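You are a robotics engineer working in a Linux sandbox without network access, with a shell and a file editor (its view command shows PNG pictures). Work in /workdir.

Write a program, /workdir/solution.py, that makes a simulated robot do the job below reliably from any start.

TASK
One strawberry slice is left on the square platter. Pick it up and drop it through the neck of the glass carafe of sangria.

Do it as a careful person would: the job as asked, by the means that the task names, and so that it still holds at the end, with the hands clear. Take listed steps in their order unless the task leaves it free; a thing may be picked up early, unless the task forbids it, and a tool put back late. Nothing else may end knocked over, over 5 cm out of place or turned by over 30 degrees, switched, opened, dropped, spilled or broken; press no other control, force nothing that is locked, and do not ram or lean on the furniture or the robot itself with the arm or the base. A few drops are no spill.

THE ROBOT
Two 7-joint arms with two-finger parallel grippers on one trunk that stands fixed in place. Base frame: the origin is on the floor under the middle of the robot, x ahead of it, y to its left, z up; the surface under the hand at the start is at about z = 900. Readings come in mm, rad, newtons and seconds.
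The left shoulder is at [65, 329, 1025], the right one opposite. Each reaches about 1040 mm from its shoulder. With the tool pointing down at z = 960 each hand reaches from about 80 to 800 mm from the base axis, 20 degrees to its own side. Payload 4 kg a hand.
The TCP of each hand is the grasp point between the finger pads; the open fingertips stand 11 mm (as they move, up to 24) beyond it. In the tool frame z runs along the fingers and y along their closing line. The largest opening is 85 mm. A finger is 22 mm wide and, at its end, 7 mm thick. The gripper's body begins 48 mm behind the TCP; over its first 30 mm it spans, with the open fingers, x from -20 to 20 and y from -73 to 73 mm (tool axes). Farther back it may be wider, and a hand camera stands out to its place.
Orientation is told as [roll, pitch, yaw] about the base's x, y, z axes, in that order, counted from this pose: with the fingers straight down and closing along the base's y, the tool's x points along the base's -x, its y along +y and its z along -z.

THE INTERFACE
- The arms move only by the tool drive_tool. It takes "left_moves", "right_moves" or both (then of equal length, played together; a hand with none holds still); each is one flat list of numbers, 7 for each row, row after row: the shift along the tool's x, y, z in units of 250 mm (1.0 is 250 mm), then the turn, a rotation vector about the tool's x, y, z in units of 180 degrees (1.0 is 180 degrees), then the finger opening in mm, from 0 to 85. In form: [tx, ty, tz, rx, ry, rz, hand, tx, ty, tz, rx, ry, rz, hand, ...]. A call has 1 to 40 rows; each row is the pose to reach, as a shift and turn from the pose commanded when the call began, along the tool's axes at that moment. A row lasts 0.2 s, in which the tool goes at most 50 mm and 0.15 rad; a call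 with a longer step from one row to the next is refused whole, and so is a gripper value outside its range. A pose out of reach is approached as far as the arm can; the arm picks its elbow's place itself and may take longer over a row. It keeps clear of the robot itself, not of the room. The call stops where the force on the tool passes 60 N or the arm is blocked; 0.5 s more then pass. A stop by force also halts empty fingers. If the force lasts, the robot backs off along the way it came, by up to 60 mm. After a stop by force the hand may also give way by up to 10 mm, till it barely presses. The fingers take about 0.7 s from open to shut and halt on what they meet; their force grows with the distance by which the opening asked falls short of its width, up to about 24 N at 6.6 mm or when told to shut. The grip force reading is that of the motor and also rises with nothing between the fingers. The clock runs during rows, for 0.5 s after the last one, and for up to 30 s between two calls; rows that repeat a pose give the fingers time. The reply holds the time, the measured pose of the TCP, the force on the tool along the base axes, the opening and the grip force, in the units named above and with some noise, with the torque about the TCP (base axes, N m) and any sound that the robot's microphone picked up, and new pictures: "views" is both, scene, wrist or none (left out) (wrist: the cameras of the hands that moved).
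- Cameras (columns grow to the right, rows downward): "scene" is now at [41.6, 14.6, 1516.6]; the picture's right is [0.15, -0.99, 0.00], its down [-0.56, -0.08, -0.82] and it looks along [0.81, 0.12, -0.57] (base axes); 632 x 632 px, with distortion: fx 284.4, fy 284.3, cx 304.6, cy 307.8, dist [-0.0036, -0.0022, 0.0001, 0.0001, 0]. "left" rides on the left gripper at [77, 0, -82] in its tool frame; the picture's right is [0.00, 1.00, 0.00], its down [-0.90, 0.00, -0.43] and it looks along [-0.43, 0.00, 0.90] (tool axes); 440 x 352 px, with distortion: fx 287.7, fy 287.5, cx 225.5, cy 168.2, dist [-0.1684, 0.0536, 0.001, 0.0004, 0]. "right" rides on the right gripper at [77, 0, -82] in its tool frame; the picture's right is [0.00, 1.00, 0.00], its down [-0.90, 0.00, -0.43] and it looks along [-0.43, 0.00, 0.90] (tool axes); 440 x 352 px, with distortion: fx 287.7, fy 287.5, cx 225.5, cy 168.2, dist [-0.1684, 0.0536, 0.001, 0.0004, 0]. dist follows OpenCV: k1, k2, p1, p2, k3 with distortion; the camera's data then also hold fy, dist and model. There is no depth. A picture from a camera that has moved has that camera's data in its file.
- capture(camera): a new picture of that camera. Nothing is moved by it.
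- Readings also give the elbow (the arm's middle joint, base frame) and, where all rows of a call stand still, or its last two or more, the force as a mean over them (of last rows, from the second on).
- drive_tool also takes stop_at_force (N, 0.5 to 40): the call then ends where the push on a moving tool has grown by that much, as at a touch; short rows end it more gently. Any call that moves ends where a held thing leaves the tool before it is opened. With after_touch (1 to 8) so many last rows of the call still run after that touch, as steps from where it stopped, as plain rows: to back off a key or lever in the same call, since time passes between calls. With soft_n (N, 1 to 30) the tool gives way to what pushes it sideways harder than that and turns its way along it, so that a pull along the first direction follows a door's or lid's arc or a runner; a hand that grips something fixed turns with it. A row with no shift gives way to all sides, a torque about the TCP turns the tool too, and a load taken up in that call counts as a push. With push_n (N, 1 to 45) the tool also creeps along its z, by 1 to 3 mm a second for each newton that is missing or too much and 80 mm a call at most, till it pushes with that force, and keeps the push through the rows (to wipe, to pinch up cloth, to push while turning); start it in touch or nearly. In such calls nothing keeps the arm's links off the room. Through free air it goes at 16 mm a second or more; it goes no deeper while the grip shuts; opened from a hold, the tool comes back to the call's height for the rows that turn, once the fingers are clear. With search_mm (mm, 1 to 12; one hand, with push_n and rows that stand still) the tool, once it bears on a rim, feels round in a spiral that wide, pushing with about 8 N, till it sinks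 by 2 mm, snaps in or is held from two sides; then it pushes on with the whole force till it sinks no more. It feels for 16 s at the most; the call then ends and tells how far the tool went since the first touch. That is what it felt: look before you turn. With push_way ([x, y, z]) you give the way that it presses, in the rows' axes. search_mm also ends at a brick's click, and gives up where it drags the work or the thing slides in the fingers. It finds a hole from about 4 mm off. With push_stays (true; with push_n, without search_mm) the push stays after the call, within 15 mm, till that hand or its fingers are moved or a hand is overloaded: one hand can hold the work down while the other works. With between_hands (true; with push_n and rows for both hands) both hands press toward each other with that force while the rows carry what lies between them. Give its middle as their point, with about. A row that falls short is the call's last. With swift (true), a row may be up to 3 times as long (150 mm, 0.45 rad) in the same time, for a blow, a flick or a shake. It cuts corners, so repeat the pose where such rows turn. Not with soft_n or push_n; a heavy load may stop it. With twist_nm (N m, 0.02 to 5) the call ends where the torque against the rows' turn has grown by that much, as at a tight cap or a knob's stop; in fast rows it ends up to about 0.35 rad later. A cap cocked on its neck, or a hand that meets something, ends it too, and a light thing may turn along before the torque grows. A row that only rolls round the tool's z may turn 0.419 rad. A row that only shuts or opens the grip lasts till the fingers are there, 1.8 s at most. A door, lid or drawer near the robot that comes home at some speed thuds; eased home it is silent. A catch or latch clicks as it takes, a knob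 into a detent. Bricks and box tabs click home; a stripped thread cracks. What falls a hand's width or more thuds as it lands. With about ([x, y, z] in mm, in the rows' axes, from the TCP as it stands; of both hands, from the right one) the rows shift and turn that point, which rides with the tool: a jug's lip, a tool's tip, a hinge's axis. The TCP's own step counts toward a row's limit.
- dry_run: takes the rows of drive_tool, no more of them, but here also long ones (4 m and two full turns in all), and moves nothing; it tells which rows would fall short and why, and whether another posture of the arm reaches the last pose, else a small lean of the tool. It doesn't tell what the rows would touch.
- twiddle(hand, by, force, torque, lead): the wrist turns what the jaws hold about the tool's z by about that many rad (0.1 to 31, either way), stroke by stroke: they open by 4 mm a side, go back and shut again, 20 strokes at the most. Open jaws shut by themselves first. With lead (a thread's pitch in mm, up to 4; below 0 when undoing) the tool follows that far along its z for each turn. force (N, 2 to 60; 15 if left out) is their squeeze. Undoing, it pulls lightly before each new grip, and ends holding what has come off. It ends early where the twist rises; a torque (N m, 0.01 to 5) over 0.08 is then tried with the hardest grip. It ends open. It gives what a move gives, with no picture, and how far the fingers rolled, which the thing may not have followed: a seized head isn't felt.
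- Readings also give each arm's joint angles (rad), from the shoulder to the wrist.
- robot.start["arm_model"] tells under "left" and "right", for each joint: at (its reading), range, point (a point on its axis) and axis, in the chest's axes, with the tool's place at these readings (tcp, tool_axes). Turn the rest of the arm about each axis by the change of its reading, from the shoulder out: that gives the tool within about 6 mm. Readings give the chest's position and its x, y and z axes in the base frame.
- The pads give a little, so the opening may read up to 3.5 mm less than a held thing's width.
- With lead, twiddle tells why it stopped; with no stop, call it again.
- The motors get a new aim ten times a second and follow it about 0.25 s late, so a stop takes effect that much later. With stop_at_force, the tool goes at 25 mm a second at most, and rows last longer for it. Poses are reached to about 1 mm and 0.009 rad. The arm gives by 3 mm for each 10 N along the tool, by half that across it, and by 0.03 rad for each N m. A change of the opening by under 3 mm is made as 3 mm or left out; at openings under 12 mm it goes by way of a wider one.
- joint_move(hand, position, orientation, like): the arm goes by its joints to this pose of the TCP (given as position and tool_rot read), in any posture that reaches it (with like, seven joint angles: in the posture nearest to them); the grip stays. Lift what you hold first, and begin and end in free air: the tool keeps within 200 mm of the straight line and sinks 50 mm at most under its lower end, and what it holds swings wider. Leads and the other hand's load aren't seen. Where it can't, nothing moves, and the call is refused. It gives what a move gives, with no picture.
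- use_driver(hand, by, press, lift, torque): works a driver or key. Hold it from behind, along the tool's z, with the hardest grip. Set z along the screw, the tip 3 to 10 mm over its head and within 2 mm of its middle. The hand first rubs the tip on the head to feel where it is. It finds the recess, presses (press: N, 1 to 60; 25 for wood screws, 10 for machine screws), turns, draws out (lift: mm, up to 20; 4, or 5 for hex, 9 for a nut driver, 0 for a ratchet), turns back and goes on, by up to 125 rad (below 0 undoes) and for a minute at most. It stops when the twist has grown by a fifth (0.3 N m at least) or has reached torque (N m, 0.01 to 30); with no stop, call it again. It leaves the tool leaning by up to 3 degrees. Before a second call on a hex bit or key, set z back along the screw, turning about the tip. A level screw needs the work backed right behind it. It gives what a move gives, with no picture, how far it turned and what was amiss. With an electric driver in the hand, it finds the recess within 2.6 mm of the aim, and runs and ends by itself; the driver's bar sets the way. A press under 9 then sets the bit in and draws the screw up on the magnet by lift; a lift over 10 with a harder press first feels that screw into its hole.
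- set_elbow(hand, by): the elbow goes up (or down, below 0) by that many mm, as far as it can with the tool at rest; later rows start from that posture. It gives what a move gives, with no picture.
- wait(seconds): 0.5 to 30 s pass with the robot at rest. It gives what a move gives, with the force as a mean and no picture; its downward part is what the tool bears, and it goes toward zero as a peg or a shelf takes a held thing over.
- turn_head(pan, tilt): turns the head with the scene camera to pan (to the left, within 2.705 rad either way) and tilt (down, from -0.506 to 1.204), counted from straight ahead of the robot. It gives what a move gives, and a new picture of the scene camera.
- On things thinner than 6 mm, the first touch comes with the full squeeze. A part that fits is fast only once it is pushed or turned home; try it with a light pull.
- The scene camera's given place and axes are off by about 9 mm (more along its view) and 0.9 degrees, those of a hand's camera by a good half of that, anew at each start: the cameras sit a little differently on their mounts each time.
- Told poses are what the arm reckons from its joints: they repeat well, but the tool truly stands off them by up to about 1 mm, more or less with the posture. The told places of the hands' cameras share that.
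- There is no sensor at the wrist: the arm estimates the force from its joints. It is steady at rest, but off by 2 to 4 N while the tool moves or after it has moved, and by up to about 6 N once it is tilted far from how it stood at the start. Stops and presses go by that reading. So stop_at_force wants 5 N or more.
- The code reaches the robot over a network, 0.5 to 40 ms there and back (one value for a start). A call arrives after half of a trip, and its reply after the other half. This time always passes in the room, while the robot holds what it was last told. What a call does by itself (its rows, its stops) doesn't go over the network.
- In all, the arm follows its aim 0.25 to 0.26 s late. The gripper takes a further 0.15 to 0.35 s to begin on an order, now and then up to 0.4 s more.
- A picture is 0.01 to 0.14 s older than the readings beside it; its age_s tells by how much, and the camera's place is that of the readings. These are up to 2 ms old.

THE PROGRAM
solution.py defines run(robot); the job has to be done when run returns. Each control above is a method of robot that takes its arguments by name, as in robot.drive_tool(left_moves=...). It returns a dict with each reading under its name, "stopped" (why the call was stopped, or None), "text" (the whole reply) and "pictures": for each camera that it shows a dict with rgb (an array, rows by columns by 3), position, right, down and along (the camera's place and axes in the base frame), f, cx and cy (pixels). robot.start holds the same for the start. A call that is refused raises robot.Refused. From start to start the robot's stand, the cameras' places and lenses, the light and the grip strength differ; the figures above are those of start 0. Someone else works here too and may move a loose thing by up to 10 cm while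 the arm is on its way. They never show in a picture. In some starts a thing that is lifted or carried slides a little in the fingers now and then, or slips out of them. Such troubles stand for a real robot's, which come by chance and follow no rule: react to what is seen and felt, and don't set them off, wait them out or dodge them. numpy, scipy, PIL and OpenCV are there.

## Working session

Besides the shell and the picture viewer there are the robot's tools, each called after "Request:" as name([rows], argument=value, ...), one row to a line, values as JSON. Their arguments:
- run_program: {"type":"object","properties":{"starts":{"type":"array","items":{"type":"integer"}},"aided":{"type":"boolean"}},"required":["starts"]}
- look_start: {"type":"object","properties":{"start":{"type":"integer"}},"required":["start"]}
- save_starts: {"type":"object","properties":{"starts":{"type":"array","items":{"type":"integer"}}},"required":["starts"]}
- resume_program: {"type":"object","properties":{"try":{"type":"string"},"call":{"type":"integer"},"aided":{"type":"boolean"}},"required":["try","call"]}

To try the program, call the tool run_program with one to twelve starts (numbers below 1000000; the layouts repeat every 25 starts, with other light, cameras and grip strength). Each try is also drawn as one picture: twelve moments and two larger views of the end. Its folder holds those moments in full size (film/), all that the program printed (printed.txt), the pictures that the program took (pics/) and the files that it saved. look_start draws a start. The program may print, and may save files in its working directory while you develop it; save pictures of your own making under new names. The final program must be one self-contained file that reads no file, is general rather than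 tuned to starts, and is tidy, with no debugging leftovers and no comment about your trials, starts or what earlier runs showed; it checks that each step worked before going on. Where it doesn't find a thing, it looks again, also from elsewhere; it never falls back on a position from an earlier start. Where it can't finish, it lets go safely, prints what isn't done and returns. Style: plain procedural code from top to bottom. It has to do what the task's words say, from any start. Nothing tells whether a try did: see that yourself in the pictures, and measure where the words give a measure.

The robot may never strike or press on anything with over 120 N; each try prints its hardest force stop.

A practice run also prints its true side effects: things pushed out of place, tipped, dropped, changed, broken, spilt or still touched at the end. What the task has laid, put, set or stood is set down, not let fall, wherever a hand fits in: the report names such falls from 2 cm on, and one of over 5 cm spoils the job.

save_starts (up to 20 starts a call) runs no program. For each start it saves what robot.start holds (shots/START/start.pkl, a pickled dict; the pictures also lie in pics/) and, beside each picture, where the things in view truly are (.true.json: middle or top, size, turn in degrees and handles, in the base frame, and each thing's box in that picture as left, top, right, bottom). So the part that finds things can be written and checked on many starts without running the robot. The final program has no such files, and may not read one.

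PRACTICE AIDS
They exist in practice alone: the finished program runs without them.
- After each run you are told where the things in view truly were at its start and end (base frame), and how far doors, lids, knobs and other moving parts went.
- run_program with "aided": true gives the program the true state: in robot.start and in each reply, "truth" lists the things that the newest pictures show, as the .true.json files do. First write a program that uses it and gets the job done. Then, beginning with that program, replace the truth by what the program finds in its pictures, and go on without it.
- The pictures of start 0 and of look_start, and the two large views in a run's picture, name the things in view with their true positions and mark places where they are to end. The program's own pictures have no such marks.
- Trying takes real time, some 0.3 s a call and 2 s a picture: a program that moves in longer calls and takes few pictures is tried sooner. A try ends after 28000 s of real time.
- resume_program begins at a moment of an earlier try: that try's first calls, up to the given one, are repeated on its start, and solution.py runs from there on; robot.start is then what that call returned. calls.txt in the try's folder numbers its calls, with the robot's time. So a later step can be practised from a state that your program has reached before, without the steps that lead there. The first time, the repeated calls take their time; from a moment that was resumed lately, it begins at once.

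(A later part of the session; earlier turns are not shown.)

View /workdir/m.png

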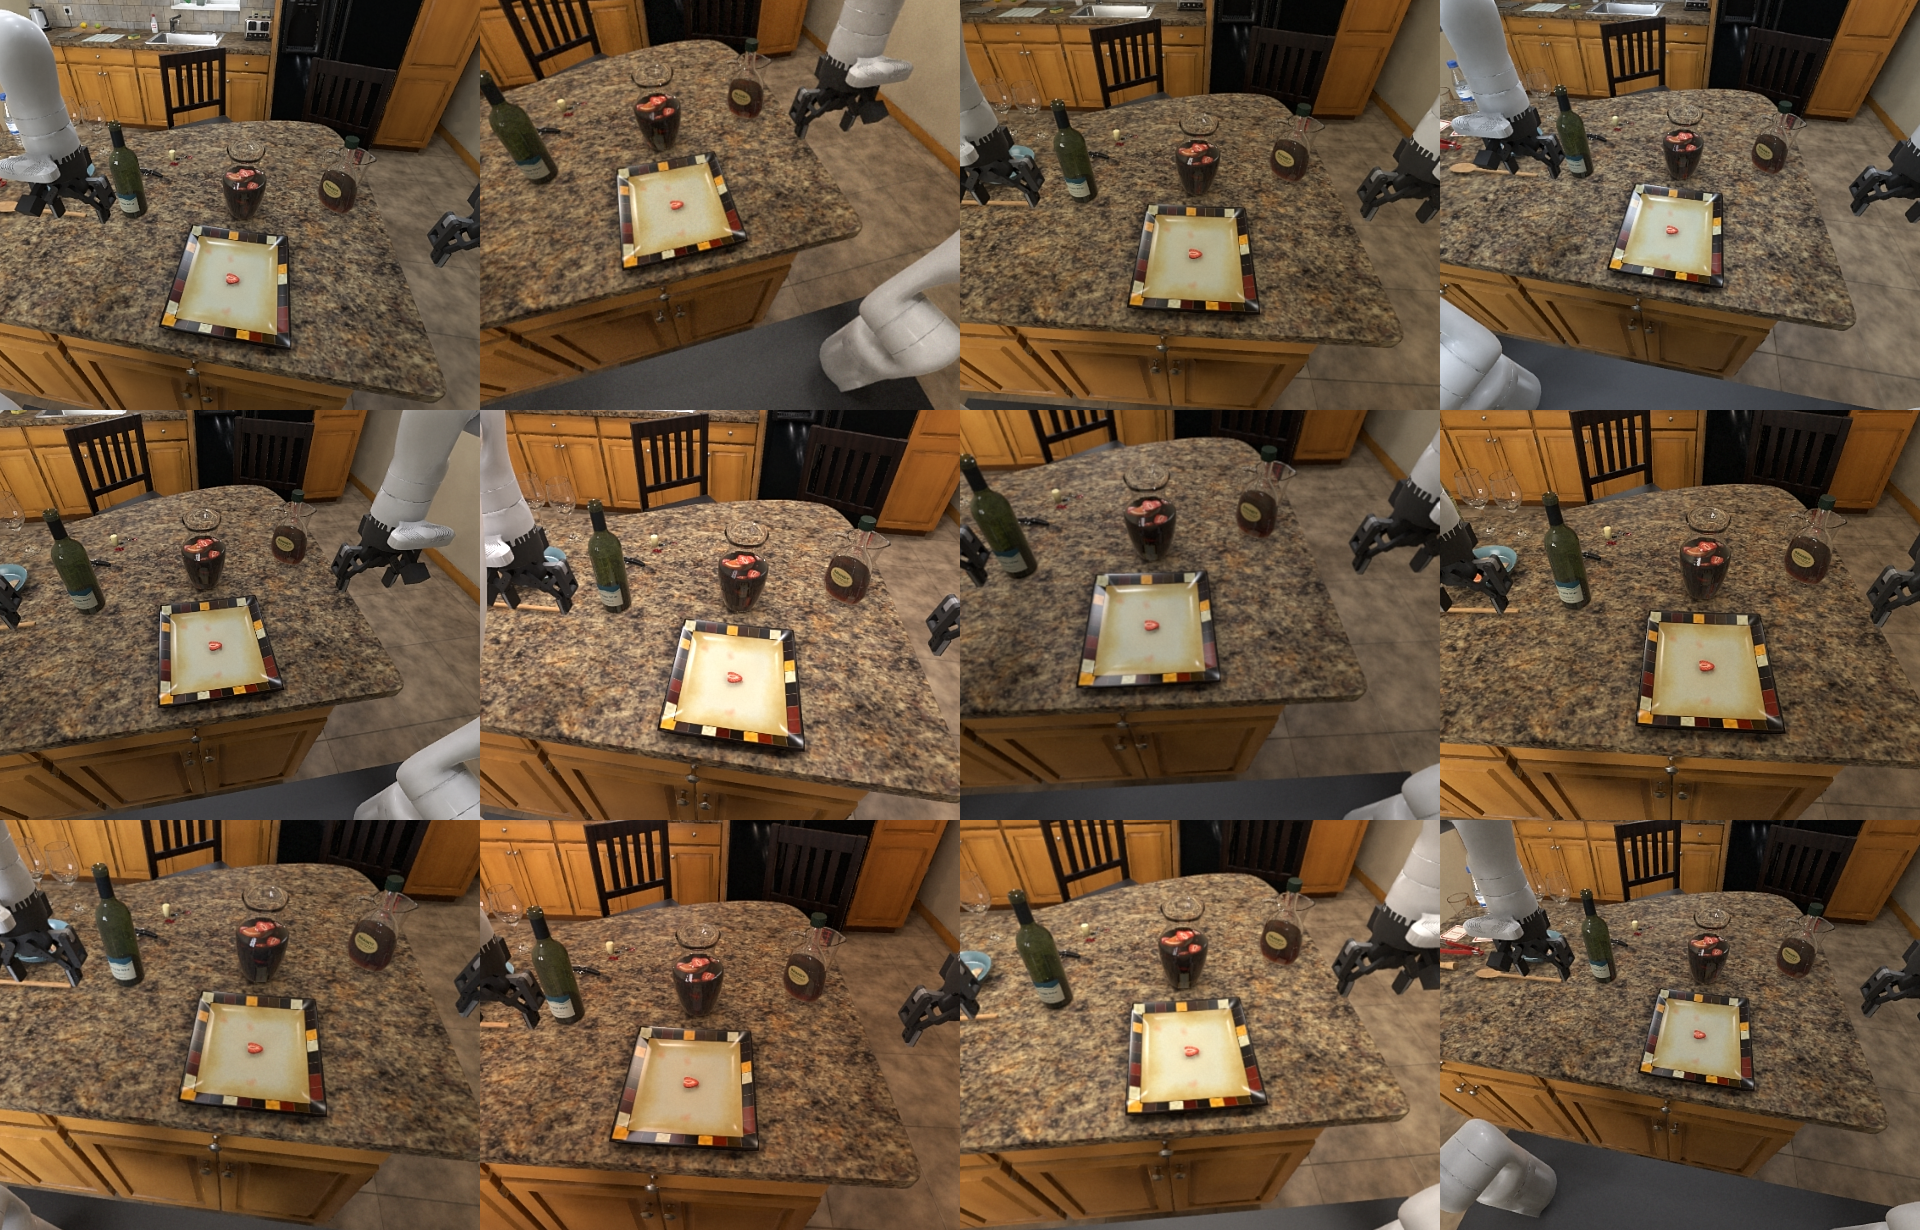

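View /workdir/z.png

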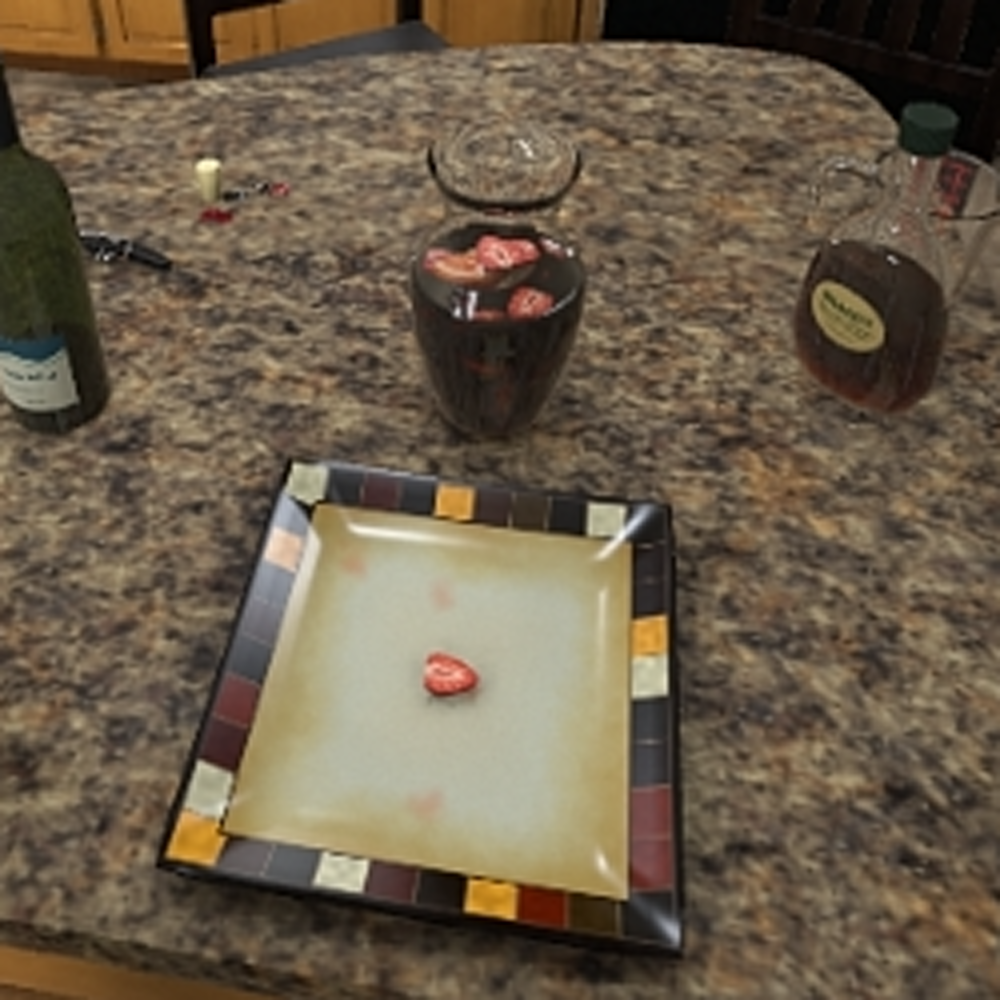

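```bash
cd /workdir; cat > base.py <<'E'
import numpy as np, cv2
from scipy.spatial.transform import Rotation as Rot

DOWN = np.diag([-1.0, 1.0, -1.0])

def pose(r, hand):
    return np.array(r[hand+'_position'], float), Rot.from_euler('xyz', r[hand+'_tool_rot']).as_matrix() @ DOWN

def axes(yaw, lean=0.0, toward=0.0):
    ax = np.array([np.sin(toward), -np.cos(toward), 0.0])
    return Rot.from_rotvec(ax*lean).as_matrix() @ Rot.from_euler('z', yaw).as_matrix() @ DOWN

def rows(r, hand, p, R, w, step=30, turn=0.12):
    p0, R0 = pose(r, hand)
    d = R0.T @ (np.array(p, float)-p0)
    rv = Rot.from_matrix(R0.T @ R).as_rotvec()
    n = int(max(1, np.ceil(np.linalg.norm(d)/step), np.ceil(np.linalg.norm(rv)/turn)))
    out = []
    for i in range(1, n+1):
        out += [float(v) for v in (*(d*i/n/250), *(rv*i/n/np.pi), w)]
    return out

def go(robot, r, hand, p, R, w, step=30, **kw):
    q = robot.drive_tool(**{hand+'_moves': rows(r, hand, p, R, w, step)}, **kw)
    p1, R1 = pose(q, hand)
    print('go', np.round(p,1), '->', p1, 'rot err %.3f' % Rot.from_matrix(R1.T@R).magnitude(), 'w', q[hand+'_gripper_width'], 'g', q[hand+'_grasp_force'], 'F', q[hand+'_ft_force'], q['stopped'], q[hand+'_joint angles'], q[hand+'_elbow'], 't', q['t'])
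    return q
E
cat base.py > solution.py; cat >> solution.py <<'E'

def run(robot):
    T = {t['name']: t for t in robot.start['truth']} if isinstance(robot.start['truth'], list) else robot.start['truth']
    print(T)
    s = np.array(T['strawberry slice']['centre']); c = np.array(T['sangria carafe']['centre'])
    h = 'right'
    r = robot.turn_head(pan=0.0, tilt=0.8)
    print(r['text'])
    R = axes(np.pi/2)
    r = go(robot, r, h, [s[0], s[1], 1100], R, 42, views='both')
    r = go(robot, r, h, [s[0], s[1], 1000], R, 42, views='wrist')
    r = go(robot, r, h, [s[0], s[1], 950], R, 42, views='wrist')
    r = go(robot, r, h, [s[0], s[1], 922], R, 42, step=2, stop_at_force=6, views='both')
    print(r['text'])
    p, _ = pose(r, h)
    r = go(robot, r, h, p+[0,0,3], R, 42, views='wrist')
    p, _ = pose(r, h)
    for w in (32, 28, 25, 22, 19):
        r = robot.drive_tool(right_moves=[0,0,0,0,0,0,w]*3, views='wrist' if w<26 else 'none')
        print(w, r[h+'_gripper_width'], r[h+'_grasp_force'], r[h+'_ft_force'], r[h+'_position'])
    r = go(robot, r, h, p+[0,0,40], R, w, step=10, views='both')
    r = go(robot, r, h, [s[0], s[1], 1200], R, w, views='wrist')
    az = np.arctan2(c[1]+329, c[0]-65)
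    R = axes(np.pi+az, 0.55, az)
    r = go(robot, r, h, [s[0]+60, s[1], 1200], R, w, views='both')
    r = go(robot, r, h, [c[0]-60, c[1]-30, 1200], R, w, views='both')
    r = go(robot, r, h, [c[0], c[1], 1200], R, w, views='both')
    r = go(robot, r, h, [c[0]-12*np.cos(az), c[1]-12*np.sin(az), 1160], R, w, views='both')
    r = go(robot, r, h, [c[0]-12*np.cos(az), c[1]-12*np.sin(az), 1140], R, w, views='both')
    r = robot.drive_tool(right_moves=[0,0,0,0,0,0,36]*5, views='both')
    print(r['text'])
    r = go(robot, r, h, [c[0], c[1], 1200], R, 36, views='both')
    r = go(robot, r, h, [c[0]-150, c[1]-100, 1220], R, 85, views='both')
E
```

```text
(no output)
```

Request:
run_program(starts=[2], aided=true)

```text
start 2: the program crashed; ended at 6 s after 5 calls; force stops 0; side effects: none; picture: runs/003_start2/film.png
truly, at the start (base frame, mm): strawberry slice middle [420.0, -2.0, 911.0], turned -90.0 degrees; sangria carafe middle [660.0, 0.0, 1009.0], turned -90.0 degrees; red wine bottle middle [604.0, 320.0, 1049.0], turned -102.0 degrees; brandy cap middle [725.0, -274.0, 1126.0], turned -137.0 degrees; brandy bottle middle [725.0, -274.0, 1017.0], turned -137.0 degrees; wooden spoon middle [552.0, 600.0, 908.0], turned 92.0 degrees; square platter middle [420.0, 0.0, 914.0], turned -90.0 degrees
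truly, at the end (base frame, mm): strawberry slice middle [420.0, -2.0, 911.0], turned -90.0 degrees; sangria carafe middle [660.0, 0.0, 1009.0], turned -90.0 degrees; square platter middle [420.0, 0.0, 914.0], turned -90.0 degrees; red wine bottle middle [604.0, 320.0, 1049.0], turned -102.0 degrees; serving drawer middle [476.0, 65.0, 761.0], slid to 0.0 (shut 0.0, open 400.0); brandy cap middle [725.0, -274.0, 1126.0], turned -137.0 degrees; brandy bottle middle [725.0, -274.0, 1017.0], turned -137.0 degrees; wooden spoon middle [552.0, 600.0, 908.0], turned 92.0 degrees
truly, parts that move: serving drawer slides from 0 (shut) to 400 (open) mm: 0 at the start, 0 to 0 on the way, 0 at the end
me': 'brandy bottle', 'centre': [725.0, -274.0, 1017.0], 'size': [118.0, 78.0, 235.0], 'yaw': -137.0, 'tilt': 0, 'foot_top_z': [900.0, 1135.0]}, 'wooden spoon': {'name': 'wooden spoon', 'centre': [552.0, 600.0, 908.0], 'size': [299.0, 48.0, 16.0], 'yaw': 92.0, 'tilt': 0, 'foot_top_z': [900.0, 916.0], 'handles': [[554.0, 541.0, 906.0]]}, 'square platter': {'name': 'square platter', 'centre': [420.0, 0.0, 914.0], 'size': [262.0, 272.0, 27.0], 'yaw': -90.0, 'tilt': 0, 'foot_top_z': [900.0, 927.0]}}
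t: 1.1
left_position: [373.7, 335.1, 1129.5]
left_tool_rot: [0.0, 0.0, -0.002]
left_ft_force: [-0.2, -0.2, 0.5]
left_moment: [0.03, -0.01, -0.02]
left_gripper_width: 85.3
left_grasp_force: 0.0
left_joint angles: [-1.904, -0.361, -1.354, 1.567, -0.353, 1.649, -2.606]
left_elbow: [101.0, 181.1, 1416.0]
right_position: [373.3, -335.2, 1129.3]
right_tool_rot: [0.002, 0.0, 0.0]
right_ft_force: [0.0, -0.3, 0.0]
right_moment: [0.03, 0.0, -0.01]
right_gripper_width: 85.3
right_grasp_force: 0.0
right_joint angles: [1.824, -0.49, 1.218, 1.621, 0.459, 1.688, 2.55]
right_elbow: [118.1, -513.8, 1399.0]
chest position: [0.0, -0.2, 1024.7]
chest axes: [[1.0, 0.0, 0.0], [0.0, 1.0, 0.0], [0.0, 0.0, 1.0]]
head pan, tilt: [0.0, 0.798]
go [ 420.   -2. 1100.] -> [ 412.6  -50.9 1102.9] rot err 0.227 w 42.0 g 0.0 F [0.4, 0.3, 1.6] None [3.061, -0.857, 1.354, 1.307, 0.895, 1.901, 3.06] [373.9, -345.1, 1305.1] t 4.3
go [ 420.   -2. 1000.] -> [ 413.2  -47.6 1094.2] rot err 0.211 w 42.0 g 0.0 F [-0.9, 0.3, 0.2] None [3.058, -0.873, 1.353, 1.33, 0.904, 1.878, 3.063] [377.9, -345.9, 1300.0] t 5.0
go [420.  -2. 950.] -> [ 413.2  -42.3 1070.2] rot err 0.180 w 42.0 g 0.0 F [0.3, 0.8, 2.1] None [3.06, -0.906, 1.361, 1.391, 0.93, 1.833, 3.058] [386.9, -346.0, 1290.1] t 6.0
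Traceback (most recent call last):
  File "solution.py", line 40, in run
    r = go(robot, r, h, [s[0], s[1], 922], R, 42, step=2, stop_at_force=6, views='both')
  File "solution.py", line 24, in go
    q = robot.drive_tool(**{hand+'_moves': rows(r, hand, p, R, w, step)}, **kw)
Refused: moves must be a list of 7 to 280 entries
```

```bash
cd /workdir; cat > tab2.py <<'E'
import json,pickle,sys,numpy as np
for s in range(40):
    st=pickle.load(open(f'shots/{s}/start.pkl','rb'))
    print(s,st['left_joint angles'],st['right_joint angles'],st['left_elbow'],st['right_elbow'], round(st['pictures']['scene']['f']), st['pictures']['right']['f'])
st=pickle.load(open(f'shots/2/start.pkl','rb'))
print(st['arm_model'])
E
python3 tab2.py; ls -R runs | head -50; cat runs/003_start2/calls.txt | cut -c1-200
```

```text
0 [1.848, -0.518, 1.203, 1.621, 0.485, 1.707, 2.515] [-1.881, -0.312, -1.396, 1.569, -0.309, 1.627, -2.665] [125.0, 523.0, 1392.9] [90.9, -198.1, 1422.9] 284 287.7
1 [1.976, -0.66, 1.105, 1.62, 0.599, 1.812, 2.33] [1.826, -0.489, 1.22, 1.621, 0.461, 1.688, 2.552] [168.1, 559.9, 1361.0] [117.9, -514.0, 1398.9] 290 287.7
2 [-1.904, -0.36, -1.354, 1.567, -0.353, 1.649, -2.606] [1.824, -0.49, 1.218, 1.621, 0.459, 1.688, 2.55] [101.0, 181.1, 1416.0] [118.1, -513.8, 1399.0] 292 287.7
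3 [1.904, -0.581, 1.161, 1.62, 0.538, 1.751, 2.433] [1.82, -0.482, 1.225, 1.621, 0.454, 1.684, 2.56] [143.0, 541.0, 1380.0] [116.1, -512.1, 1399.9] 267 287.7
4 [1.976, -0.661, 1.105, 1.62, 0.599, 1.81, 2.33] [1.826, -0.49, 1.22, 1.62, 0.461, 1.688, 2.553] [167.9, 560.0, 1359.9] [118.0, -514.1, 1399.0] 292 287.7
5 [-1.904, -0.361, -1.354, 1.569, -0.353, 1.649, -2.606] [1.826, -0.489, 1.22, 1.62, 0.461, 1.689, 2.553] [101.0, 181.0, 1415.9] [118.0, -513.7, 1399.0] 326 287.7
6 [1.976, -0.661, 1.105, 1.62, 0.6, 1.812, 2.33] [1.826, -0.49, 1.22, 1.62, 0.459, 1.688, 2.552] [167.9, 559.9, 1359.8] [118.1, -513.9, 1399.0] 332 287.7
7 [1.806, -0.466, 1.23, 1.621, 0.445, 1.677, 2.585] [1.408, -0.129, 1.295, 1.621, 0.124, 1.555, 3.023] [111.9, 505.9, 1402.9] [62.1, -378.8, 1443.1] 329 287.7
8 [-1.888, -0.335, -1.377, 1.569, -0.328, 1.635, -2.639] [1.824, -0.489, 1.218, 1.62, 0.461, 1.688, 2.552] [94.9, 189.9, 1420.0] [117.0, -513.8, 1398.9] 343 287.7
9 [1.976, -0.661, 1.105, 1.62, 0.599, 1.812, 2.33] [1.826, -0.489, 1.218, 1.621, 0.461, 1.688, 2.552] [168.0, 559.9, 1361.0] [118.1, -514.0, 1398.9] 340 287.7
10 [-1.904, -0.36, -1.354, 1.567, -0.353, 1.649, -2.606] [1.826, -0.489, 1.22, 1.621, 0.461, 1.688, 2.552] [100.9, 181.1, 1415.9] [118.0, -513.9, 1399.1] 321 287.7
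11 [-1.223, 0.447, -1.782, 1.569, 0.44, 1.663, 2.604] [1.824, -0.489, 1.22, 1.621, 0.463, 1.689, 2.553] [107.9, 500.0, 1407.1] [117.9, -514.1, 1398.9] 268 287.7
12 [-1.895, -0.342, -1.368, 1.567, -0.337, 1.641, -2.63] [1.82, -0.483, 1.225, 1.62, 0.456, 1.684, 2.562] [96.8, 187.0, 1419.0] [116.0, -512.0, 1400.0] 293 287.7
13 [-1.895, -0.342, -1.368, 1.569, -0.337, 1.639, -2.627] [1.408, -0.129, 1.295, 1.621, 0.124, 1.555, 3.023] [97.1, 186.8, 1418.9] [62.0, -379.2, 1443.1] 312 287.7
14 [1.85, -0.518, 1.201, 1.621, 0.485, 1.705, 2.513] [-1.881, -0.311, -1.396, 1.569, -0.311, 1.627, -2.665] [125.0, 522.8, 1393.2] [91.0, -199.0, 1423.9] 282 287.7
15 [-1.894, -0.342, -1.37, 1.567, -0.335, 1.641, -2.628] [1.82, -0.483, 1.223, 1.621, 0.456, 1.684, 2.56] [96.9, 187.0, 1419.0] [116.1, -512.2, 1399.9] 316 287.7
16 [-1.89, -0.335, -1.375, 1.569, -0.332, 1.637, -2.637] [-1.881, -0.312, -1.398, 1.569, -0.309, 1.627, -2.667] [95.1, 190.0, 1420.0] [91.2, -197.9, 1423.2] 304 287.7
17 [1.82, -0.482, 1.225, 1.621, 0.454, 1.684, 2.559] [1.82, -0.483, 1.223, 1.621, 0.456, 1.684, 2.56] [115.9, 511.1, 1399.9] [116.2, -512.0, 1400.2] 324 287.7
18 [-1.21, 0.471, -1.801, 1.567, 0.461, 1.677, 2.574] [1.408, -0.129, 1.295, 1.623, 0.124, 1.555, 3.023] [113.1, 507.9, 1402.9] [62.1, -378.9, 1443.1] 301 287.7
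19 [-1.895, -0.344, -1.368, 1.567, -0.34, 1.641, -2.625] [1.41, -0.129, 1.295, 1.621, 0.124, 1.555, 3.023] [97.0, 187.0, 1418.9] [62.1, -379.1, 1443.0] 293 287.7
20 [1.848, -0.518, 1.203, 1.621, 0.483, 1.705, 2.515] [-1.881, -0.312, -1.396, 1.569, -0.309, 1.627, -2.665] [125.1, 523.0, 1393.0] [91.0, -198.2, 1423.1] 330 287.7
21 [-1.223, 0.447, -1.782, 1.567, 0.44, 1.663, 2.608] [1.824, -0.489, 1.22, 1.621, 0.459, 1.686, 2.552] [107.9, 500.2, 1407.2] [117.0, -514.1, 1399.1] 291 287.7
22 [-1.892, -0.344, -1.367, 1.567, -0.339, 1.641, -2.628] [1.408, -0.129, 1.295, 1.621, 0.124, 1.555, 3.023] [97.0, 187.2, 1419.1] [62.1, -379.1, 1443.0] 299 287.7
23 [-1.892, -0.344, -1.365, 1.567, -0.339, 1.639, -2.628] [1.408, -0.129, 1.293, 1.621, 0.124, 1.555, 3.021] [97.1, 186.9, 1419.0] [62.0, -379.2, 1442.9] 320 287.7
24 [1.976, -0.66, 1.105, 1.62, 0.599, 1.812, 2.33] [1.824, -0.489, 1.22, 1.62, 0.461, 1.688, 2.552] [167.9, 559.9, 1360.9] [117.0, -514.0, 1398.8] 291 287.7
25 [0.623, 0.394, 1.025, 1.255, -0.337, 1.665, -2.81] [1.82, -0.483, 1.223, 1.621, 0.456, 1.684, 2.56] [200.0, 239.0, 1411.1] [116.0, -511.9, 1399.9] 309 287.7
26 [1.888, -0.562, 1.176, 1.623, 0.524, 1.733, 2.457] [-1.89, -0.328, -1.384, 1.569, -0.323, 1.634, -2.646] [136.9, 535.0, 1384.1] [94.1, -193.1, 1420.8] 263 287.7
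27 [-1.223, 0.447, -1.78, 1.567, 0.44, 1.663, 2.606] [1.826, -0.489, 1.22, 1.621, 0.463, 1.688, 2.552] [108.1, 499.8, 1407.2] [118.0, -513.1, 1398.9] 261 287.7
28 [-1.911, -0.379, -1.337, 1.567, -0.37, 1.658, -2.583] [-1.881, -0.312, -1.396, 1.569, -0.309, 1.627, -2.665] [103.8, 174.9, 1413.9] [91.1, -198.1, 1423.1] 279 287.7
29 [1.85, -0.518, 1.203, 1.621, 0.483, 1.705, 2.515] [-1.881, -0.312, -1.396, 1.569, -0.309, 1.627, -2.665] [125.2, 522.9, 1393.0] [91.0, -198.0, 1422.9] 297 287.7
30 [-1.894, -0.344, -1.368, 1.567, -0.339, 1.639, -2.627] [1.408, -0.129, 1.295, 1.621, 0.124, 1.555, 3.023] [97.0, 186.9, 1419.0] [62.0, -379.0, 1442.9] 266 287.7
31 [-1.225, 0.449, -1.78, 1.567, 0.44, 1.663, 2.604] [1.826, -0.489, 1.22, 1.62, 0.461, 1.688, 2.552] [108.0, 501.1, 1407.0] [118.2, -514.0, 1399.0] 310 287.7
32 [-1.894, -0.342, -1.367, 1.569, -0.335, 1.641, -2.627] [1.408, -0.129, 1.293, 1.621, 0.124, 1.553, 3.025] [96.8, 187.0, 1419.1] [61.9, -378.9, 1442.8] 294 287.7
33 [1.85, -0.517, 1.203, 1.621, 0.485, 1.705, 2.515] [-1.881, -0.312, -1.396, 1.569, -0.311, 1.627, -2.665] [125.3, 522.8, 1393.2] [91.0, -198.1, 1423.0] 339 287.7
34 [1.904, -0.581, 1.161, 1.62, 0.538, 1.749, 2.433] [1.82, -0.483, 1.223, 1.621, 0.456, 1.684, 2.56] [142.9, 541.1, 1380.0] [116.0, -511.9, 1400.0] 346 287.7
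35 [-1.892, -0.344, -1.365, 1.569, -0.339, 1.639, -2.628] [1.407, -0.127, 1.293, 1.621, 0.124, 1.555, 3.019] [96.9, 186.0, 1419.1] [62.2, -378.2, 1443.2] 335 287.7
36 [-1.206, 0.469, -1.801, 1.567, 0.461, 1.677, 2.574] [1.408, -0.129, 1.295, 1.621, 0.124, 1.555, 3.025] [114.0, 507.8, 1403.0] [62.0, -378.9, 1443.0] 278 287.7
37 [1.904, -0.583, 1.159, 1.62, 0.538, 1.749, 2.433] [1.82, -0.482, 1.223, 1.621, 0.456, 1.682, 2.56] [143.1, 541.1, 1379.0] [116.0, -511.9, 1400.0] 323 287.7
38 [-1.892, -0.344, -1.367, 1.567, -0.339, 1.639, -2.628] [1.41, -0.127, 1.295, 1.623, 0.124, 1.555, 3.023] [97.1, 187.1, 1419.0] [61.9, -378.0, 1443.0] 307 287.7
39 [-1.89, -0.335, -1.377, 1.569, -0.332, 1.635, -2.641] [1.826, -0.489, 1.22, 1.62, 0.461, 1.688, 2.552] [95.0, 190.0, 1420.0] [118.0, -514.0, 1399.1] 260 287.7
{'left': {'at': [-1.90398, -0.36041, -1.35472, 1.56731, -0.35273, 1.64969, -2.60613], 'range': [[-3.05433, 3.05433], [-2.19911, 2.19911], [-3.05433, 3.05433], [0.03491, 2.53073], [-3.05433, 3.05433], [-2.04204, 2.04204], [-3.05433, 3.05433]], 'point': [[60.0, 330.0, -128.4], [54.9, 328.2, 0.0], [73.2, 256.0, 196.9], [100.6, 180.9, 391.5], [282.6, 281.7, 405.8], [373.6, 335.3, 414.1], [373.7, 335.2, 246.7]], 'axis': [[0.0, 0.0, -1.0], [-0.945, -0.327, 0.0], [0.1153, -0.3333, 0.9358], [-0.5015, 0.7936, 0.3444], [0.8578, 0.5078, 0.0789], [-0.5094, 0.8605, 0.0001], [0.0, 0.0001, -1.0]], 'slides': [False, False, False, False, False, False, False], 'tcp': [373.7, 335.2, 104.6], 'tool_axes': [[-1.0, 0.001, 0.0], [0.001, 1.0, 0.0001], [0.0, 0.0001, -1.0]]}, 'right': {'at': [1.82439, -0.49009, 1.21789, 1.62089, 0.45955, 1.68826, 2.55028], 'range': [[-3.05433, 3.05433], [-2.19911, 2.19911], [-3.05433, 3.05433], [0.03491, 2.53073], [-3.05433, 3.05433], [-2.04204, 2.04204], [-3.05433, 3.05433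]], 'point': [[60.0, -330.0, -128.4], [65.2, -328.7, 0.0], [96.2, -422.9, 185.6], [117.6, -514.2, 374.0], [286.1, -394.4, 401.5], [373.4, -335.7, 414.0], [373.3, -335.3, 246.6]], 'axis': [[0.0, 0.0, 1.0], [-0.968, -0.2509, 0.0], [-0.1181, 0.4557, -0.8823], [-0.5424, 0.7146, 0.4417], [-0.8248, -0.5529, -0.1183], [-0.5569, 0.8306, 0.0014], [-0.0002, -0.0018, 1.0]], 'slides': [False, False, False, False, False, False, False], 'tcp': [373.3, -335.0, 104.5], 'tool_axes': [[-1.0, 0.0006, -0.0002], [0.0006, 1.0, 0.0018], [0.0002, 0.0018, -1.0]]}}
runs:
003_start2

runs/003_start2:
calls.txt
film
film.png
pics
printed.txt
solution.py

runs/003_start2/film:
00_0s.png
01_0s.png
02_1s.png
03_1s.png
04_1s.png
05_1s.png
06_4s.png
07_4s.png
08_4s.png
09_4s.png
10_6s.png
11_6s.png

runs/003_start2/pics:
000_left.json
000_left.png
000_right.json
000_right.png
000_scene.json
000_scene.png
001_scene.json
001_scene.png
002_right.json
002_right.png
002_scene.json
002_scene.png
003_right.json
003_right.png
004_right.json
004_right.png
1 1.1 s turn_head
2 4.3 s drive_tool
3 5.0 s drive_tool
4 6.0 s drive_tool
```

View /workdir/runs/003_start2/film.png

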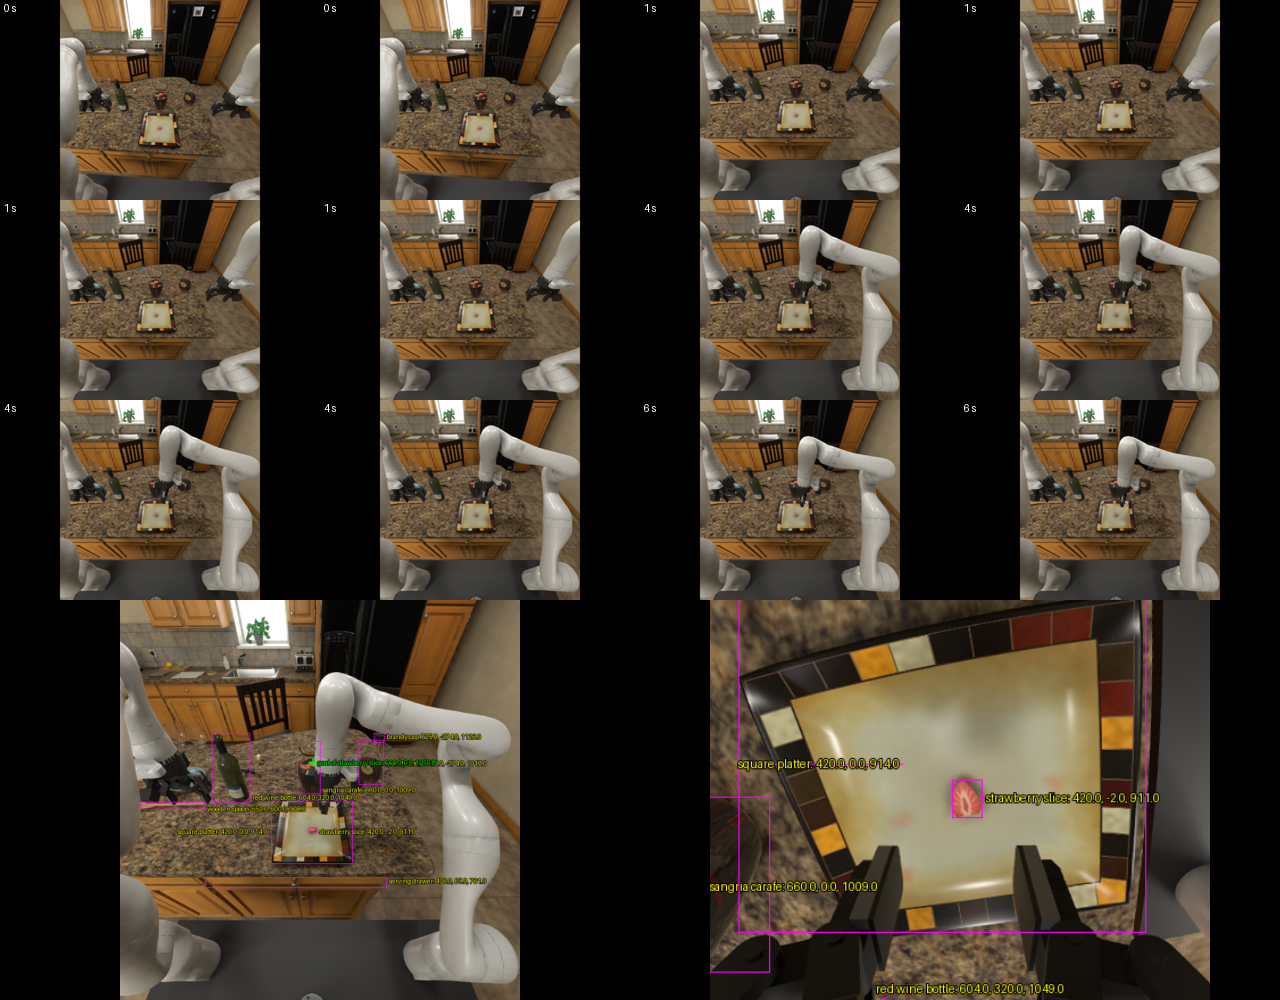

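```bash
cd /workdir; cat >> base.py <<'E'

def fk(model, q):
    R, p = np.array(model['tool_axes']).T, np.array(model['tcp'], float)
    for at, now, pt, ax in reversed(list(zip(model['at'], q, model['point'], model['axis']))):
        T = Rot.from_rotvec(np.array(ax)/np.linalg.norm(ax)*(now-at)).as_matrix()
        R, p = T@R, T@(p-pt)+pt
    return p, R
E
cat > ik.py <<'E'
from base import *
import pickle
from scipy.optimize import least_squares
st=pickle.load(open('shots/25/start.pkl','rb')); print(st['text'])
st=pickle.load(open('shots/2/start.pkl','rb'))
m=st['arm_model']['right']; ch=np.array(st['chest position'])
def ik(p,R,q0):
    def f(q):
        pp,RR=fk(m,q)
        return np.r_[(pp+ch-p)/100,Rot.from_matrix(RR@R.T).as_rotvec(),0.01*(q-q0)]
    s=least_squares(f,q0,bounds=np.array(m['range']).T)
    return s.x,np.linalg.norm(s.fun[:6])
print(fk(m,[3.061, -0.857, 1.354, 1.307, 0.895, 1.901, 3.06]))
for q0 in ([-2.4,-.5,0,1.5,0,1.3,0],[1.0,.5,2.7,1.5,0,1.3,0]):
  for y in (-50,50):
    for p,lean in (([420,y,1100],0),([420,y,930],0),([420,y,1200],.64),([650,y,1200],.64),([750,y+50,1200],.64),([650,y,1130],.64)):
        az=np.arctan2(p[1]+330,p[0]-60)
        q,e=ik(np.array(p),axes(np.pi+az,lean,az),np.array(q0,float)); print(p,lean,np.round(q,2),round(e,3))
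E
python3 ik.py
```

```text
t: 0.0
left_position: [499.2, 335.6, 1130.0]
left_tool_rot: [0.0, -0.003, 0.0]
left_ft_force: [0.0, 0.0, 0.0]
left_moment: [0.0, 0.0, 0.0]
left_gripper_width: 85.1
left_grasp_force: 0.1
left_joint angles: [0.623, 0.394, 1.025, 1.255, -0.337, 1.665, -2.81]
left_elbow: [200.0, 239.0, 1411.1]
right_position: [373.8, -335.3, 1129.3]
right_tool_rot: [0.0, 0.0, 0.0]
right_ft_force: [0.0, 0.0, 0.0]
right_moment: [0.0, 0.0, 0.0]
right_gripper_width: 85.1
right_grasp_force: 0.0
right_joint angles: [1.82, -0.483, 1.223, 1.621, 0.456, 1.684, 2.56]
right_elbow: [116.0, -511.9, 1399.9]
chest position: [0.1, 0.1, 1024.7]
chest axes: [[1.0, 0.0, 0.0], [0.0, 1.0, 0.0], [0.0, 0.0, 1.0]]
head pan, tilt: [-0.124, 0.661]
(array([411.88036367, -50.85270127,  78.38190544]), array([[-0.2242736 , -0.97452724, -0.00113725],
       [-0.97451981,  0.22426834,  0.00394415],
       [-0.0035897 ,  0.00199272, -0.99999322]]))
[420, -50, 1100] 0 [-1.81 -0.78 -1.47  1.24 -0.82  1.88  0.72] 0.0
[420, -50, 930] 0 [-1.76 -0.92 -1.65  1.63 -0.92  1.47  0.85] 0.0
[420, -50, 1200] 0.64 [-1.15 -0.51 -1.03  1.63 -0.88  1.29  0.77] 0.0
[650, -50, 1200] 0.64 [-2.1  -0.76 -1.49  1.06 -1.22  1.46  0.6 ] 0.0
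[750, 0, 1200] 0.64 [-2.5  -0.91 -1.56  0.41 -1.46  1.55  0.25] 0.001
[650, -50, 1130] 0.64 [-2.03 -0.81 -1.52  1.28 -1.26  1.32  0.73] 0.0
[420, 50, 1100] 0 [-2.89 -0.9   1.52  1.01  1.    1.94 -0.58] 0.0
[420, 50, 930] 0 [-2.99 -1.03  1.7   1.43  1.02  1.53 -0.72] 0.0
[420, 50, 1200] 0.64 [-3.05 -1.03  0.79  1.52  1.55  1.95 -0.93] 0.0
[650, 50, 1200] 0.64 [-2.12 -0.83 -1.52  0.84 -1.32  1.51  0.49] 0.0
[750, 100, 1200] 0.64 [-2.59 -0.96 -1.83  0.03 -1.32  1.47  0.04] 0.07
[650, 50, 1130] 0.64 [-2.03 -0.89 -1.55  1.09 -1.33  1.37  0.63] 0.0
[420, -50, 1100] 0 [ 1.42  0.66  1.53  1.29 -0.68  1.77  0.61] 0.0
[420, -50, 930] 0 [ 1.42  0.79  1.35  1.68 -0.79  1.34  0.74] 0.0
[420, -50, 1200] 0.64 [ 2.18  0.46  2.21  1.68 -0.78  1.24  0.72] 0.0
[650, -50, 1200] 0.64 [ 1.12  0.65  1.5   1.12 -1.02  1.33  0.54] 0.0
[750, 0, 1200] 0.64 [ 0.71  0.87  1.41  0.47 -1.25  1.5   0.24] 0.001
[650, -50, 1130] 0.64 [ 1.18  0.68  1.46  1.34 -1.06  1.16  0.66] 0.0
[420, 50, 1100] 0 [ 1.37  0.79  1.47  1.01 -0.84  1.89  0.54] 0.0
[420, 50, 930] 0 [ 1.44  0.9   1.31  1.43 -0.87  1.46  0.67] 0.0
[420, 50, 1200] 0.64 [ 2.07  0.36  1.77  1.53 -0.67  1.12  0.55] 0.0
[650, 50, 1200] 0.64 [ 1.09  0.75  1.45  0.9  -1.12  1.4   0.46] 0.0
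[750, 100, 1200] 0.64 [ 0.59  0.96  1.58  0.03 -1.56  1.47  0.  ] 0.069
[650, 50, 1130] 0.64 [ 1.17  0.78  1.42  1.14 -1.13  1.23  0.59] 0.0
```

Request:
save_starts(starts=[40,41,42,43,44,45,46,47,48,49,50,51,52,53,54,55,56,57,58,59])

```text
shots/40: start.pkl, pics/000_scene.true.json, pics/000_right.true.json, pics/000_left.true.json
shots/41: start.pkl, pics/000_scene.true.json, pics/000_right.true.json, pics/000_left.true.json
shots/42: start.pkl, pics/000_scene.true.json, pics/000_right.true.json, pics/000_left.true.json
shots/43: start.pkl, pics/000_scene.true.json, pics/000_right.true.json, pics/000_left.true.json
shots/44: start.pkl, pics/000_scene.true.json, pics/000_right.true.json, pics/000_left.true.json
shots/45: start.pkl, pics/000_scene.true.json, pics/000_right.true.json, pics/000_left.true.json
shots/46: start.pkl, pics/000_scene.true.json, pics/000_right.true.json, pics/000_left.true.json
shots/47: start.pkl, pics/000_scene.true.json, pics/000_right.true.json, pics/000_left.true.json
shots/48: start.pkl, pics/000_scene.true.json, pics/000_right.true.json, pics/000_left.true.json
shots/49: start.pkl, pics/000_scene.true.json, pics/000_right.true.json, pics/000_left.true.json
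shots/50: start.pkl, pics/000_scene.true.json, pics/000_right.true.json, pics/000_left.true.json
shots/51: start.pkl, pics/000_scene.true.json, pics/000_right.true.json, pics/000_left.true.json
shots/52: start.pkl, pics/000_scene.true.json, pics/000_right.true.json, pics/000_left.true.json
shots/53: start.pkl, pics/000_scene.true.json, pics/000_right.true.json, pics/000_left.true.json
shots/54: start.pkl, pics/000_scene.true.json, pics/000_right.true.json, pics/000_left.true.json
shots/55: start.pkl, pics/000_scene.true.json, pics/000_right.true.json, pics/000_left.true.json
shots/56: start.pkl, pics/000_scene.true.json, pics/000_right.true.json, pics/000_left.true.json
shots/57: start.pkl, pics/000_scene.true.json, pics/000_right.true.json, pics/000_left.true.json
shots/58: start.pkl, pics/000_scene.true.json, pics/000_right.true.json, pics/000_left.true.json
shots/59: start.pkl, pics/000_scene.true.json, pics/000_right.true.json, pics/000_left.true.json
```

```bash
cd /workdir; cat > tab2.py <<'E'
import json,pickle,sys,numpy as np
for s in range(20,60):
    st=pickle.load(open(f'shots/{s}/start.pkl','rb'))
    t=json.load(open(f'shots/{s}/pics/000_scene.true.json'))
    d={x['name']:x for x in t['things']}
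    print(s,np.round(st['left_position']),np.round(st['right_position']),np.round(st['left_joint angles'][:3],1),np.round(st['right_joint angles'][:3],1),d['strawberry slice']['centre'],d['sangria carafe']['centre'])
E
python3 tab2.py
cat base.py > solution.py; cat >> solution.py <<'E'

def run(robot):
    T = {t['name']: t for t in robot.start['truth']}
    s = np.array(T['strawberry slice']['centre']); c = np.array(T['sangria carafe']['centre'])
    h = 'right'
    r = robot.turn_head(pan=0.0, tilt=0.8)
    q = r[h+'_joint angles']
    like = [-2.2,-.5,-.4,1.4,-.2,1.5,0.6] if q[0]+q[2] < 0 else [1.1,.5,2.3,1.4,-.3,1.5,0.6]
    R = axes(-np.pi/2)
    r = robot.joint_move(hand=h, position=[s[0], s[1]-40, 1100], orientation=[0,0,-np.pi/2], like=like)
    print(r['text'])
    r = go(robot, r, h, [s[0], s[1], 1080], R, 42, views='both')
    r = go(robot, r, h, [s[0], s[1], 1000], R, 42, views='wrist')
    r = go(robot, r, h, [s[0], s[1], 945], R, 42, views='wrist')
    r = go(robot, r, h, [s[0], s[1], 922], R, 42, step=2, stop_at_force=6, views='both')
    print(r['text'])
    p, _ = pose(r, h)
    r = go(robot, r, h, p+[0,0,3], R, 42, views='wrist')
    p, _ = pose(r, h)
    for w in (32, 28, 25, 22, 19):
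        r = robot.drive_tool(right_moves=[0,0,0,0,0,0,w]*3, views='wrist' if w<26 else 'none')
        print(w, r[h+'_gripper_width'], r[h+'_grasp_force'], r[h+'_ft_force'], r[h+'_position'])
    r = go(robot, r, h, p+[0,0,40], R, w, step=10, views='both')
    az = np.arctan2(c[1]+329, c[0]-65)
    u = np.array([np.cos(az), np.sin(az), 0])
    R = axes(np.pi+az, 0.64, az)
    c[2] = 0
    r = go(robot, r, h, [s[0], s[1], 1200], R, w, views='both')
    r = go(robot, r, h, c-80*u+[0,0,1200], R, w, views='both')
    r = go(robot, r, h, c-12*u+[0,0,1200], R, w, views='both')
    r = go(robot, r, h, c-12*u+[0,0,1165], R, w, views='both')
    r = go(robot, r, h, c-12*u+[0,0,1135], R, w, views='both')
    r = robot.drive_tool(right_moves=[0,0,0,0,0,0,36]*5, views='both')
    print(r['text'])
    r = go(robot, r, h, c-12*u+[0,0,1200], R, 36, views='both')
    r = go(robot, r, h, c-180*u+[0,0,1220], R, 85, views='both')
E
```

```text
20 [ 373.  336. 1129.] [ 373. -336. 1129.] [ 1.8 -0.5  1.2] [-1.9 -0.3 -1.4] [420.0, -52.0, 911.0] [660.0, -50.0, 1009.0]
21 [ 374.  335. 1129.] [ 374. -335. 1129.] [-1.2  0.4 -1.8] [ 1.8 -0.5  1.2] [420.0, -2.0, 911.0] [660.0, 0.0, 1009.0]
22 [ 374.  335. 1130.] [ 373. -336. 1129.] [-1.9 -0.3 -1.4] [ 1.4 -0.1  1.3] [420.0, -52.0, 911.0] [660.0, -50.0, 1009.0]
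23 [ 374.  335. 1130.] [ 373. -335. 1129.] [-1.9 -0.3 -1.4] [ 1.4 -0.1  1.3] [420.0, -2.0, 911.0] [660.0, 0.0, 1009.0]
24 [ 373.  335. 1129.] [ 374. -336. 1129.] [ 2.  -0.7  1.1] [ 1.8 -0.5  1.2] [420.0, -2.0, 911.0] [660.0, 0.0, 1009.0]
25 [ 499.  336. 1130.] [ 374. -335. 1129.] [0.6 0.4 1. ] [ 1.8 -0.5  1.2] [420.0, 48.0, 911.0] [660.0, 50.0, 1009.0]
26 [ 374.  336. 1128.] [ 373. -336. 1129.] [ 1.9 -0.6  1.2] [-1.9 -0.3 -1.4] [420.0, -52.0, 911.0] [660.0, -50.0, 1009.0]
27 [ 374.  336. 1129.] [ 374. -336. 1129.] [-1.2  0.4 -1.8] [ 1.8 -0.5  1.2] [420.0, -2.0, 911.0] [660.0, 0.0, 1009.0]
28 [ 374.  335. 1129.] [ 373. -336. 1129.] [-1.9 -0.4 -1.3] [-1.9 -0.3 -1.4] [420.0, 48.0, 911.0] [660.0, 50.0, 1009.0]
29 [ 373.  335. 1129.] [ 373. -336. 1129.] [ 1.8 -0.5  1.2] [-1.9 -0.3 -1.4] [420.0, -52.0, 911.0] [660.0, -50.0, 1009.0]
30 [ 374.  336. 1129.] [ 374. -336. 1129.] [-1.9 -0.3 -1.4] [ 1.4 -0.1  1.3] [420.0, -2.0, 911.0] [660.0, 0.0, 1009.0]
31 [ 374.  336. 1129.] [ 374. -335. 1130.] [-1.2  0.4 -1.8] [ 1.8 -0.5  1.2] [420.0, 48.0, 911.0] [660.0, 50.0, 1009.0]
32 [ 373.  336. 1129.] [ 374. -335. 1130.] [-1.9 -0.3 -1.4] [ 1.4 -0.1  1.3] [420.0, -52.0, 911.0] [660.0, -50.0, 1009.0]
33 [ 374.  336. 1129.] [ 374. -335. 1130.] [ 1.8 -0.5  1.2] [-1.9 -0.3 -1.4] [420.0, -2.0, 911.0] [660.0, 0.0, 1009.0]
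34 [ 374.  336. 1129.] [ 374. -336. 1129.] [ 1.9 -0.6  1.2] [ 1.8 -0.5  1.2] [420.0, 48.0, 911.0] [660.0, 50.0, 1009.0]
35 [ 374.  335. 1129.] [ 373. -336. 1129.] [-1.9 -0.3 -1.4] [ 1.4 -0.1  1.3] [420.0, -52.0, 911.0] [660.0, -50.0, 1009.0]
36 [ 374.  335. 1130.] [ 374. -336. 1129.] [-1.2  0.5 -1.8] [ 1.4 -0.1  1.3] [420.0, -2.0, 911.0] [660.0, 0.0, 1009.0]
37 [ 373.  335. 1129.] [ 374. -335. 1129.] [ 1.9 -0.6  1.2] [ 1.8 -0.5  1.2] [420.0, 48.0, 911.0] [660.0, 50.0, 1009.0]
38 [ 374.  335. 1130.] [ 373. -335. 1129.] [-1.9 -0.3 -1.4] [ 1.4 -0.1  1.3] [420.0, -52.0, 911.0] [660.0, -50.0, 1009.0]
39 [ 374.  335. 1129.] [ 374. -335. 1129.] [-1.9 -0.3 -1.4] [ 1.8 -0.5  1.2] [420.0, -2.0, 911.0] [660.0, 0.0, 1009.0]
40 [ 374.  336. 1129.] [ 374. -336. 1129.] [ 1.9 -0.6  1.2] [ 1.8 -0.5  1.2] [420.0, 48.0, 911.0] [660.0, 50.0, 1009.0]
41 [ 374.  335. 1130.] [ 374. -336. 1129.] [-1.9 -0.3 -1.4] [ 1.8 -0.5  1.2] [420.0, -52.0, 911.0] [660.0, -50.0, 1009.0]
42 [ 373.  335. 1130.] [ 374. -336. 1129.] [-1.9 -0.3 -1.4] [ 1.8 -0.5  1.2] [420.0, -2.0, 911.0] [660.0, 0.0, 1009.0]
43 [ 374.  335. 1129.] [ 373. -335. 1129.] [-1.9 -0.4 -1.3] [-1.9 -0.3 -1.4] [420.0, -52.0, 911.0] [660.0, -50.0, 1009.0]
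44 [ 374.  335. 1129.] [ 373. -335. 1129.] [-1.2  0.4 -1.8] [ 1.8 -0.5  1.2] [420.0, -2.0, 911.0] [660.0, 0.0, 1009.0]
45 [ 374.  336. 1129.] [ 373. -335. 1129.] [-1.9 -0.3 -1.4] [-1.9 -0.3 -1.4] [420.0, -52.0, 911.0] [660.0, -50.0, 1009.0]
46 [ 374.  336. 1129.] [ 374. -335. 1129.] [ 1.8 -0.5  1.2] [-1.9 -0.3 -1.4] [420.0, -2.0, 911.0] [660.0, 0.0, 1009.0]
47 [ 374.  336. 1129.] [ 374. -336. 1129.] [-1.9 -0.4 -1.4] [ 1.8 -0.5  1.2] [420.0, -52.0, 911.0] [660.0, -50.0, 1009.0]
48 [ 374.  335. 1130.] [ 374. -336. 1129.] [ 1.9 -0.6  1.2] [ 1.8 -0.5  1.2] [420.0, -2.0, 911.0] [660.0, 0.0, 1009.0]
49 [ 374.  336. 1130.] [ 374. -336. 1129.] [-1.9 -0.2 -1.5] [ 1.8 -0.5  1.2] [420.0, -2.0, 911.0] [660.0, 0.0, 1009.0]
50 [ 374.  335. 1129.] [ 374. -335. 1130.] [-1.9 -0.3 -1.4] [ 1.8 -0.5  1.2] [420.0, 48.0, 911.0] [660.0, 50.0, 1009.0]
51 [ 374.  335. 1129.] [ 373. -335. 1129.] [ 2.  -0.7  1.1] [ 1.8 -0.5  1.2] [420.0, -52.0, 911.0] [660.0, -50.0, 1009.0]
52 [ 374.  336. 1130.] [ 373. -335. 1129.] [-1.9 -0.3 -1.4] [ 1.4 -0.1  1.3] [420.0, -2.0, 911.0] [660.0, 0.0, 1009.0]
53 [ 374.  335. 1129.] [ 374. -335. 1130.] [-1.9 -0.3 -1.4] [ 1.8 -0.5  1.2] [420.0, 48.0, 911.0] [660.0, 50.0, 1009.0]
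54 [ 374.  335. 1129.] [ 373. -336. 1129.] [-1.9 -0.3 -1.5] [-1.9 -0.3 -1.4] [420.0, -52.0, 911.0] [660.0, -50.0, 1009.0]
55 [ 373.  335. 1129.] [ 373. -335. 1130.] [-1.9 -0.2 -1.5] [ 1.8 -0.5  1.2] [420.0, -2.0, 911.0] [660.0, 0.0, 1009.0]
56 [ 373.  336. 1129.] [ 374. -335. 1129.] [ 1.9 -0.6  1.2] [ 1.8 -0.5  1.2] [420.0, 48.0, 911.0] [660.0, 50.0, 1009.0]
57 [ 374.  336. 1129.] [ 374. -335. 1130.] [ 1.8 -0.5  1.2] [-1.9 -0.3 -1.4] [420.0, -52.0, 911.0] [660.0, -50.0, 1009.0]
58 [ 374.  335. 1129.] [ 374. -336. 1129.] [-1.9 -0.3 -1.4] [ 1.4 -0.1  1.3] [420.0, -2.0, 911.0] [660.0, 0.0, 1009.0]
59 [ 374.  336. 1130.] [ 374. -336. 1129.] [ 2.  -0.7  1.1] [ 1.8 -0.5  1.2] [420.0, 48.0, 911.0] [660.0, 50.0, 1009.0]
```

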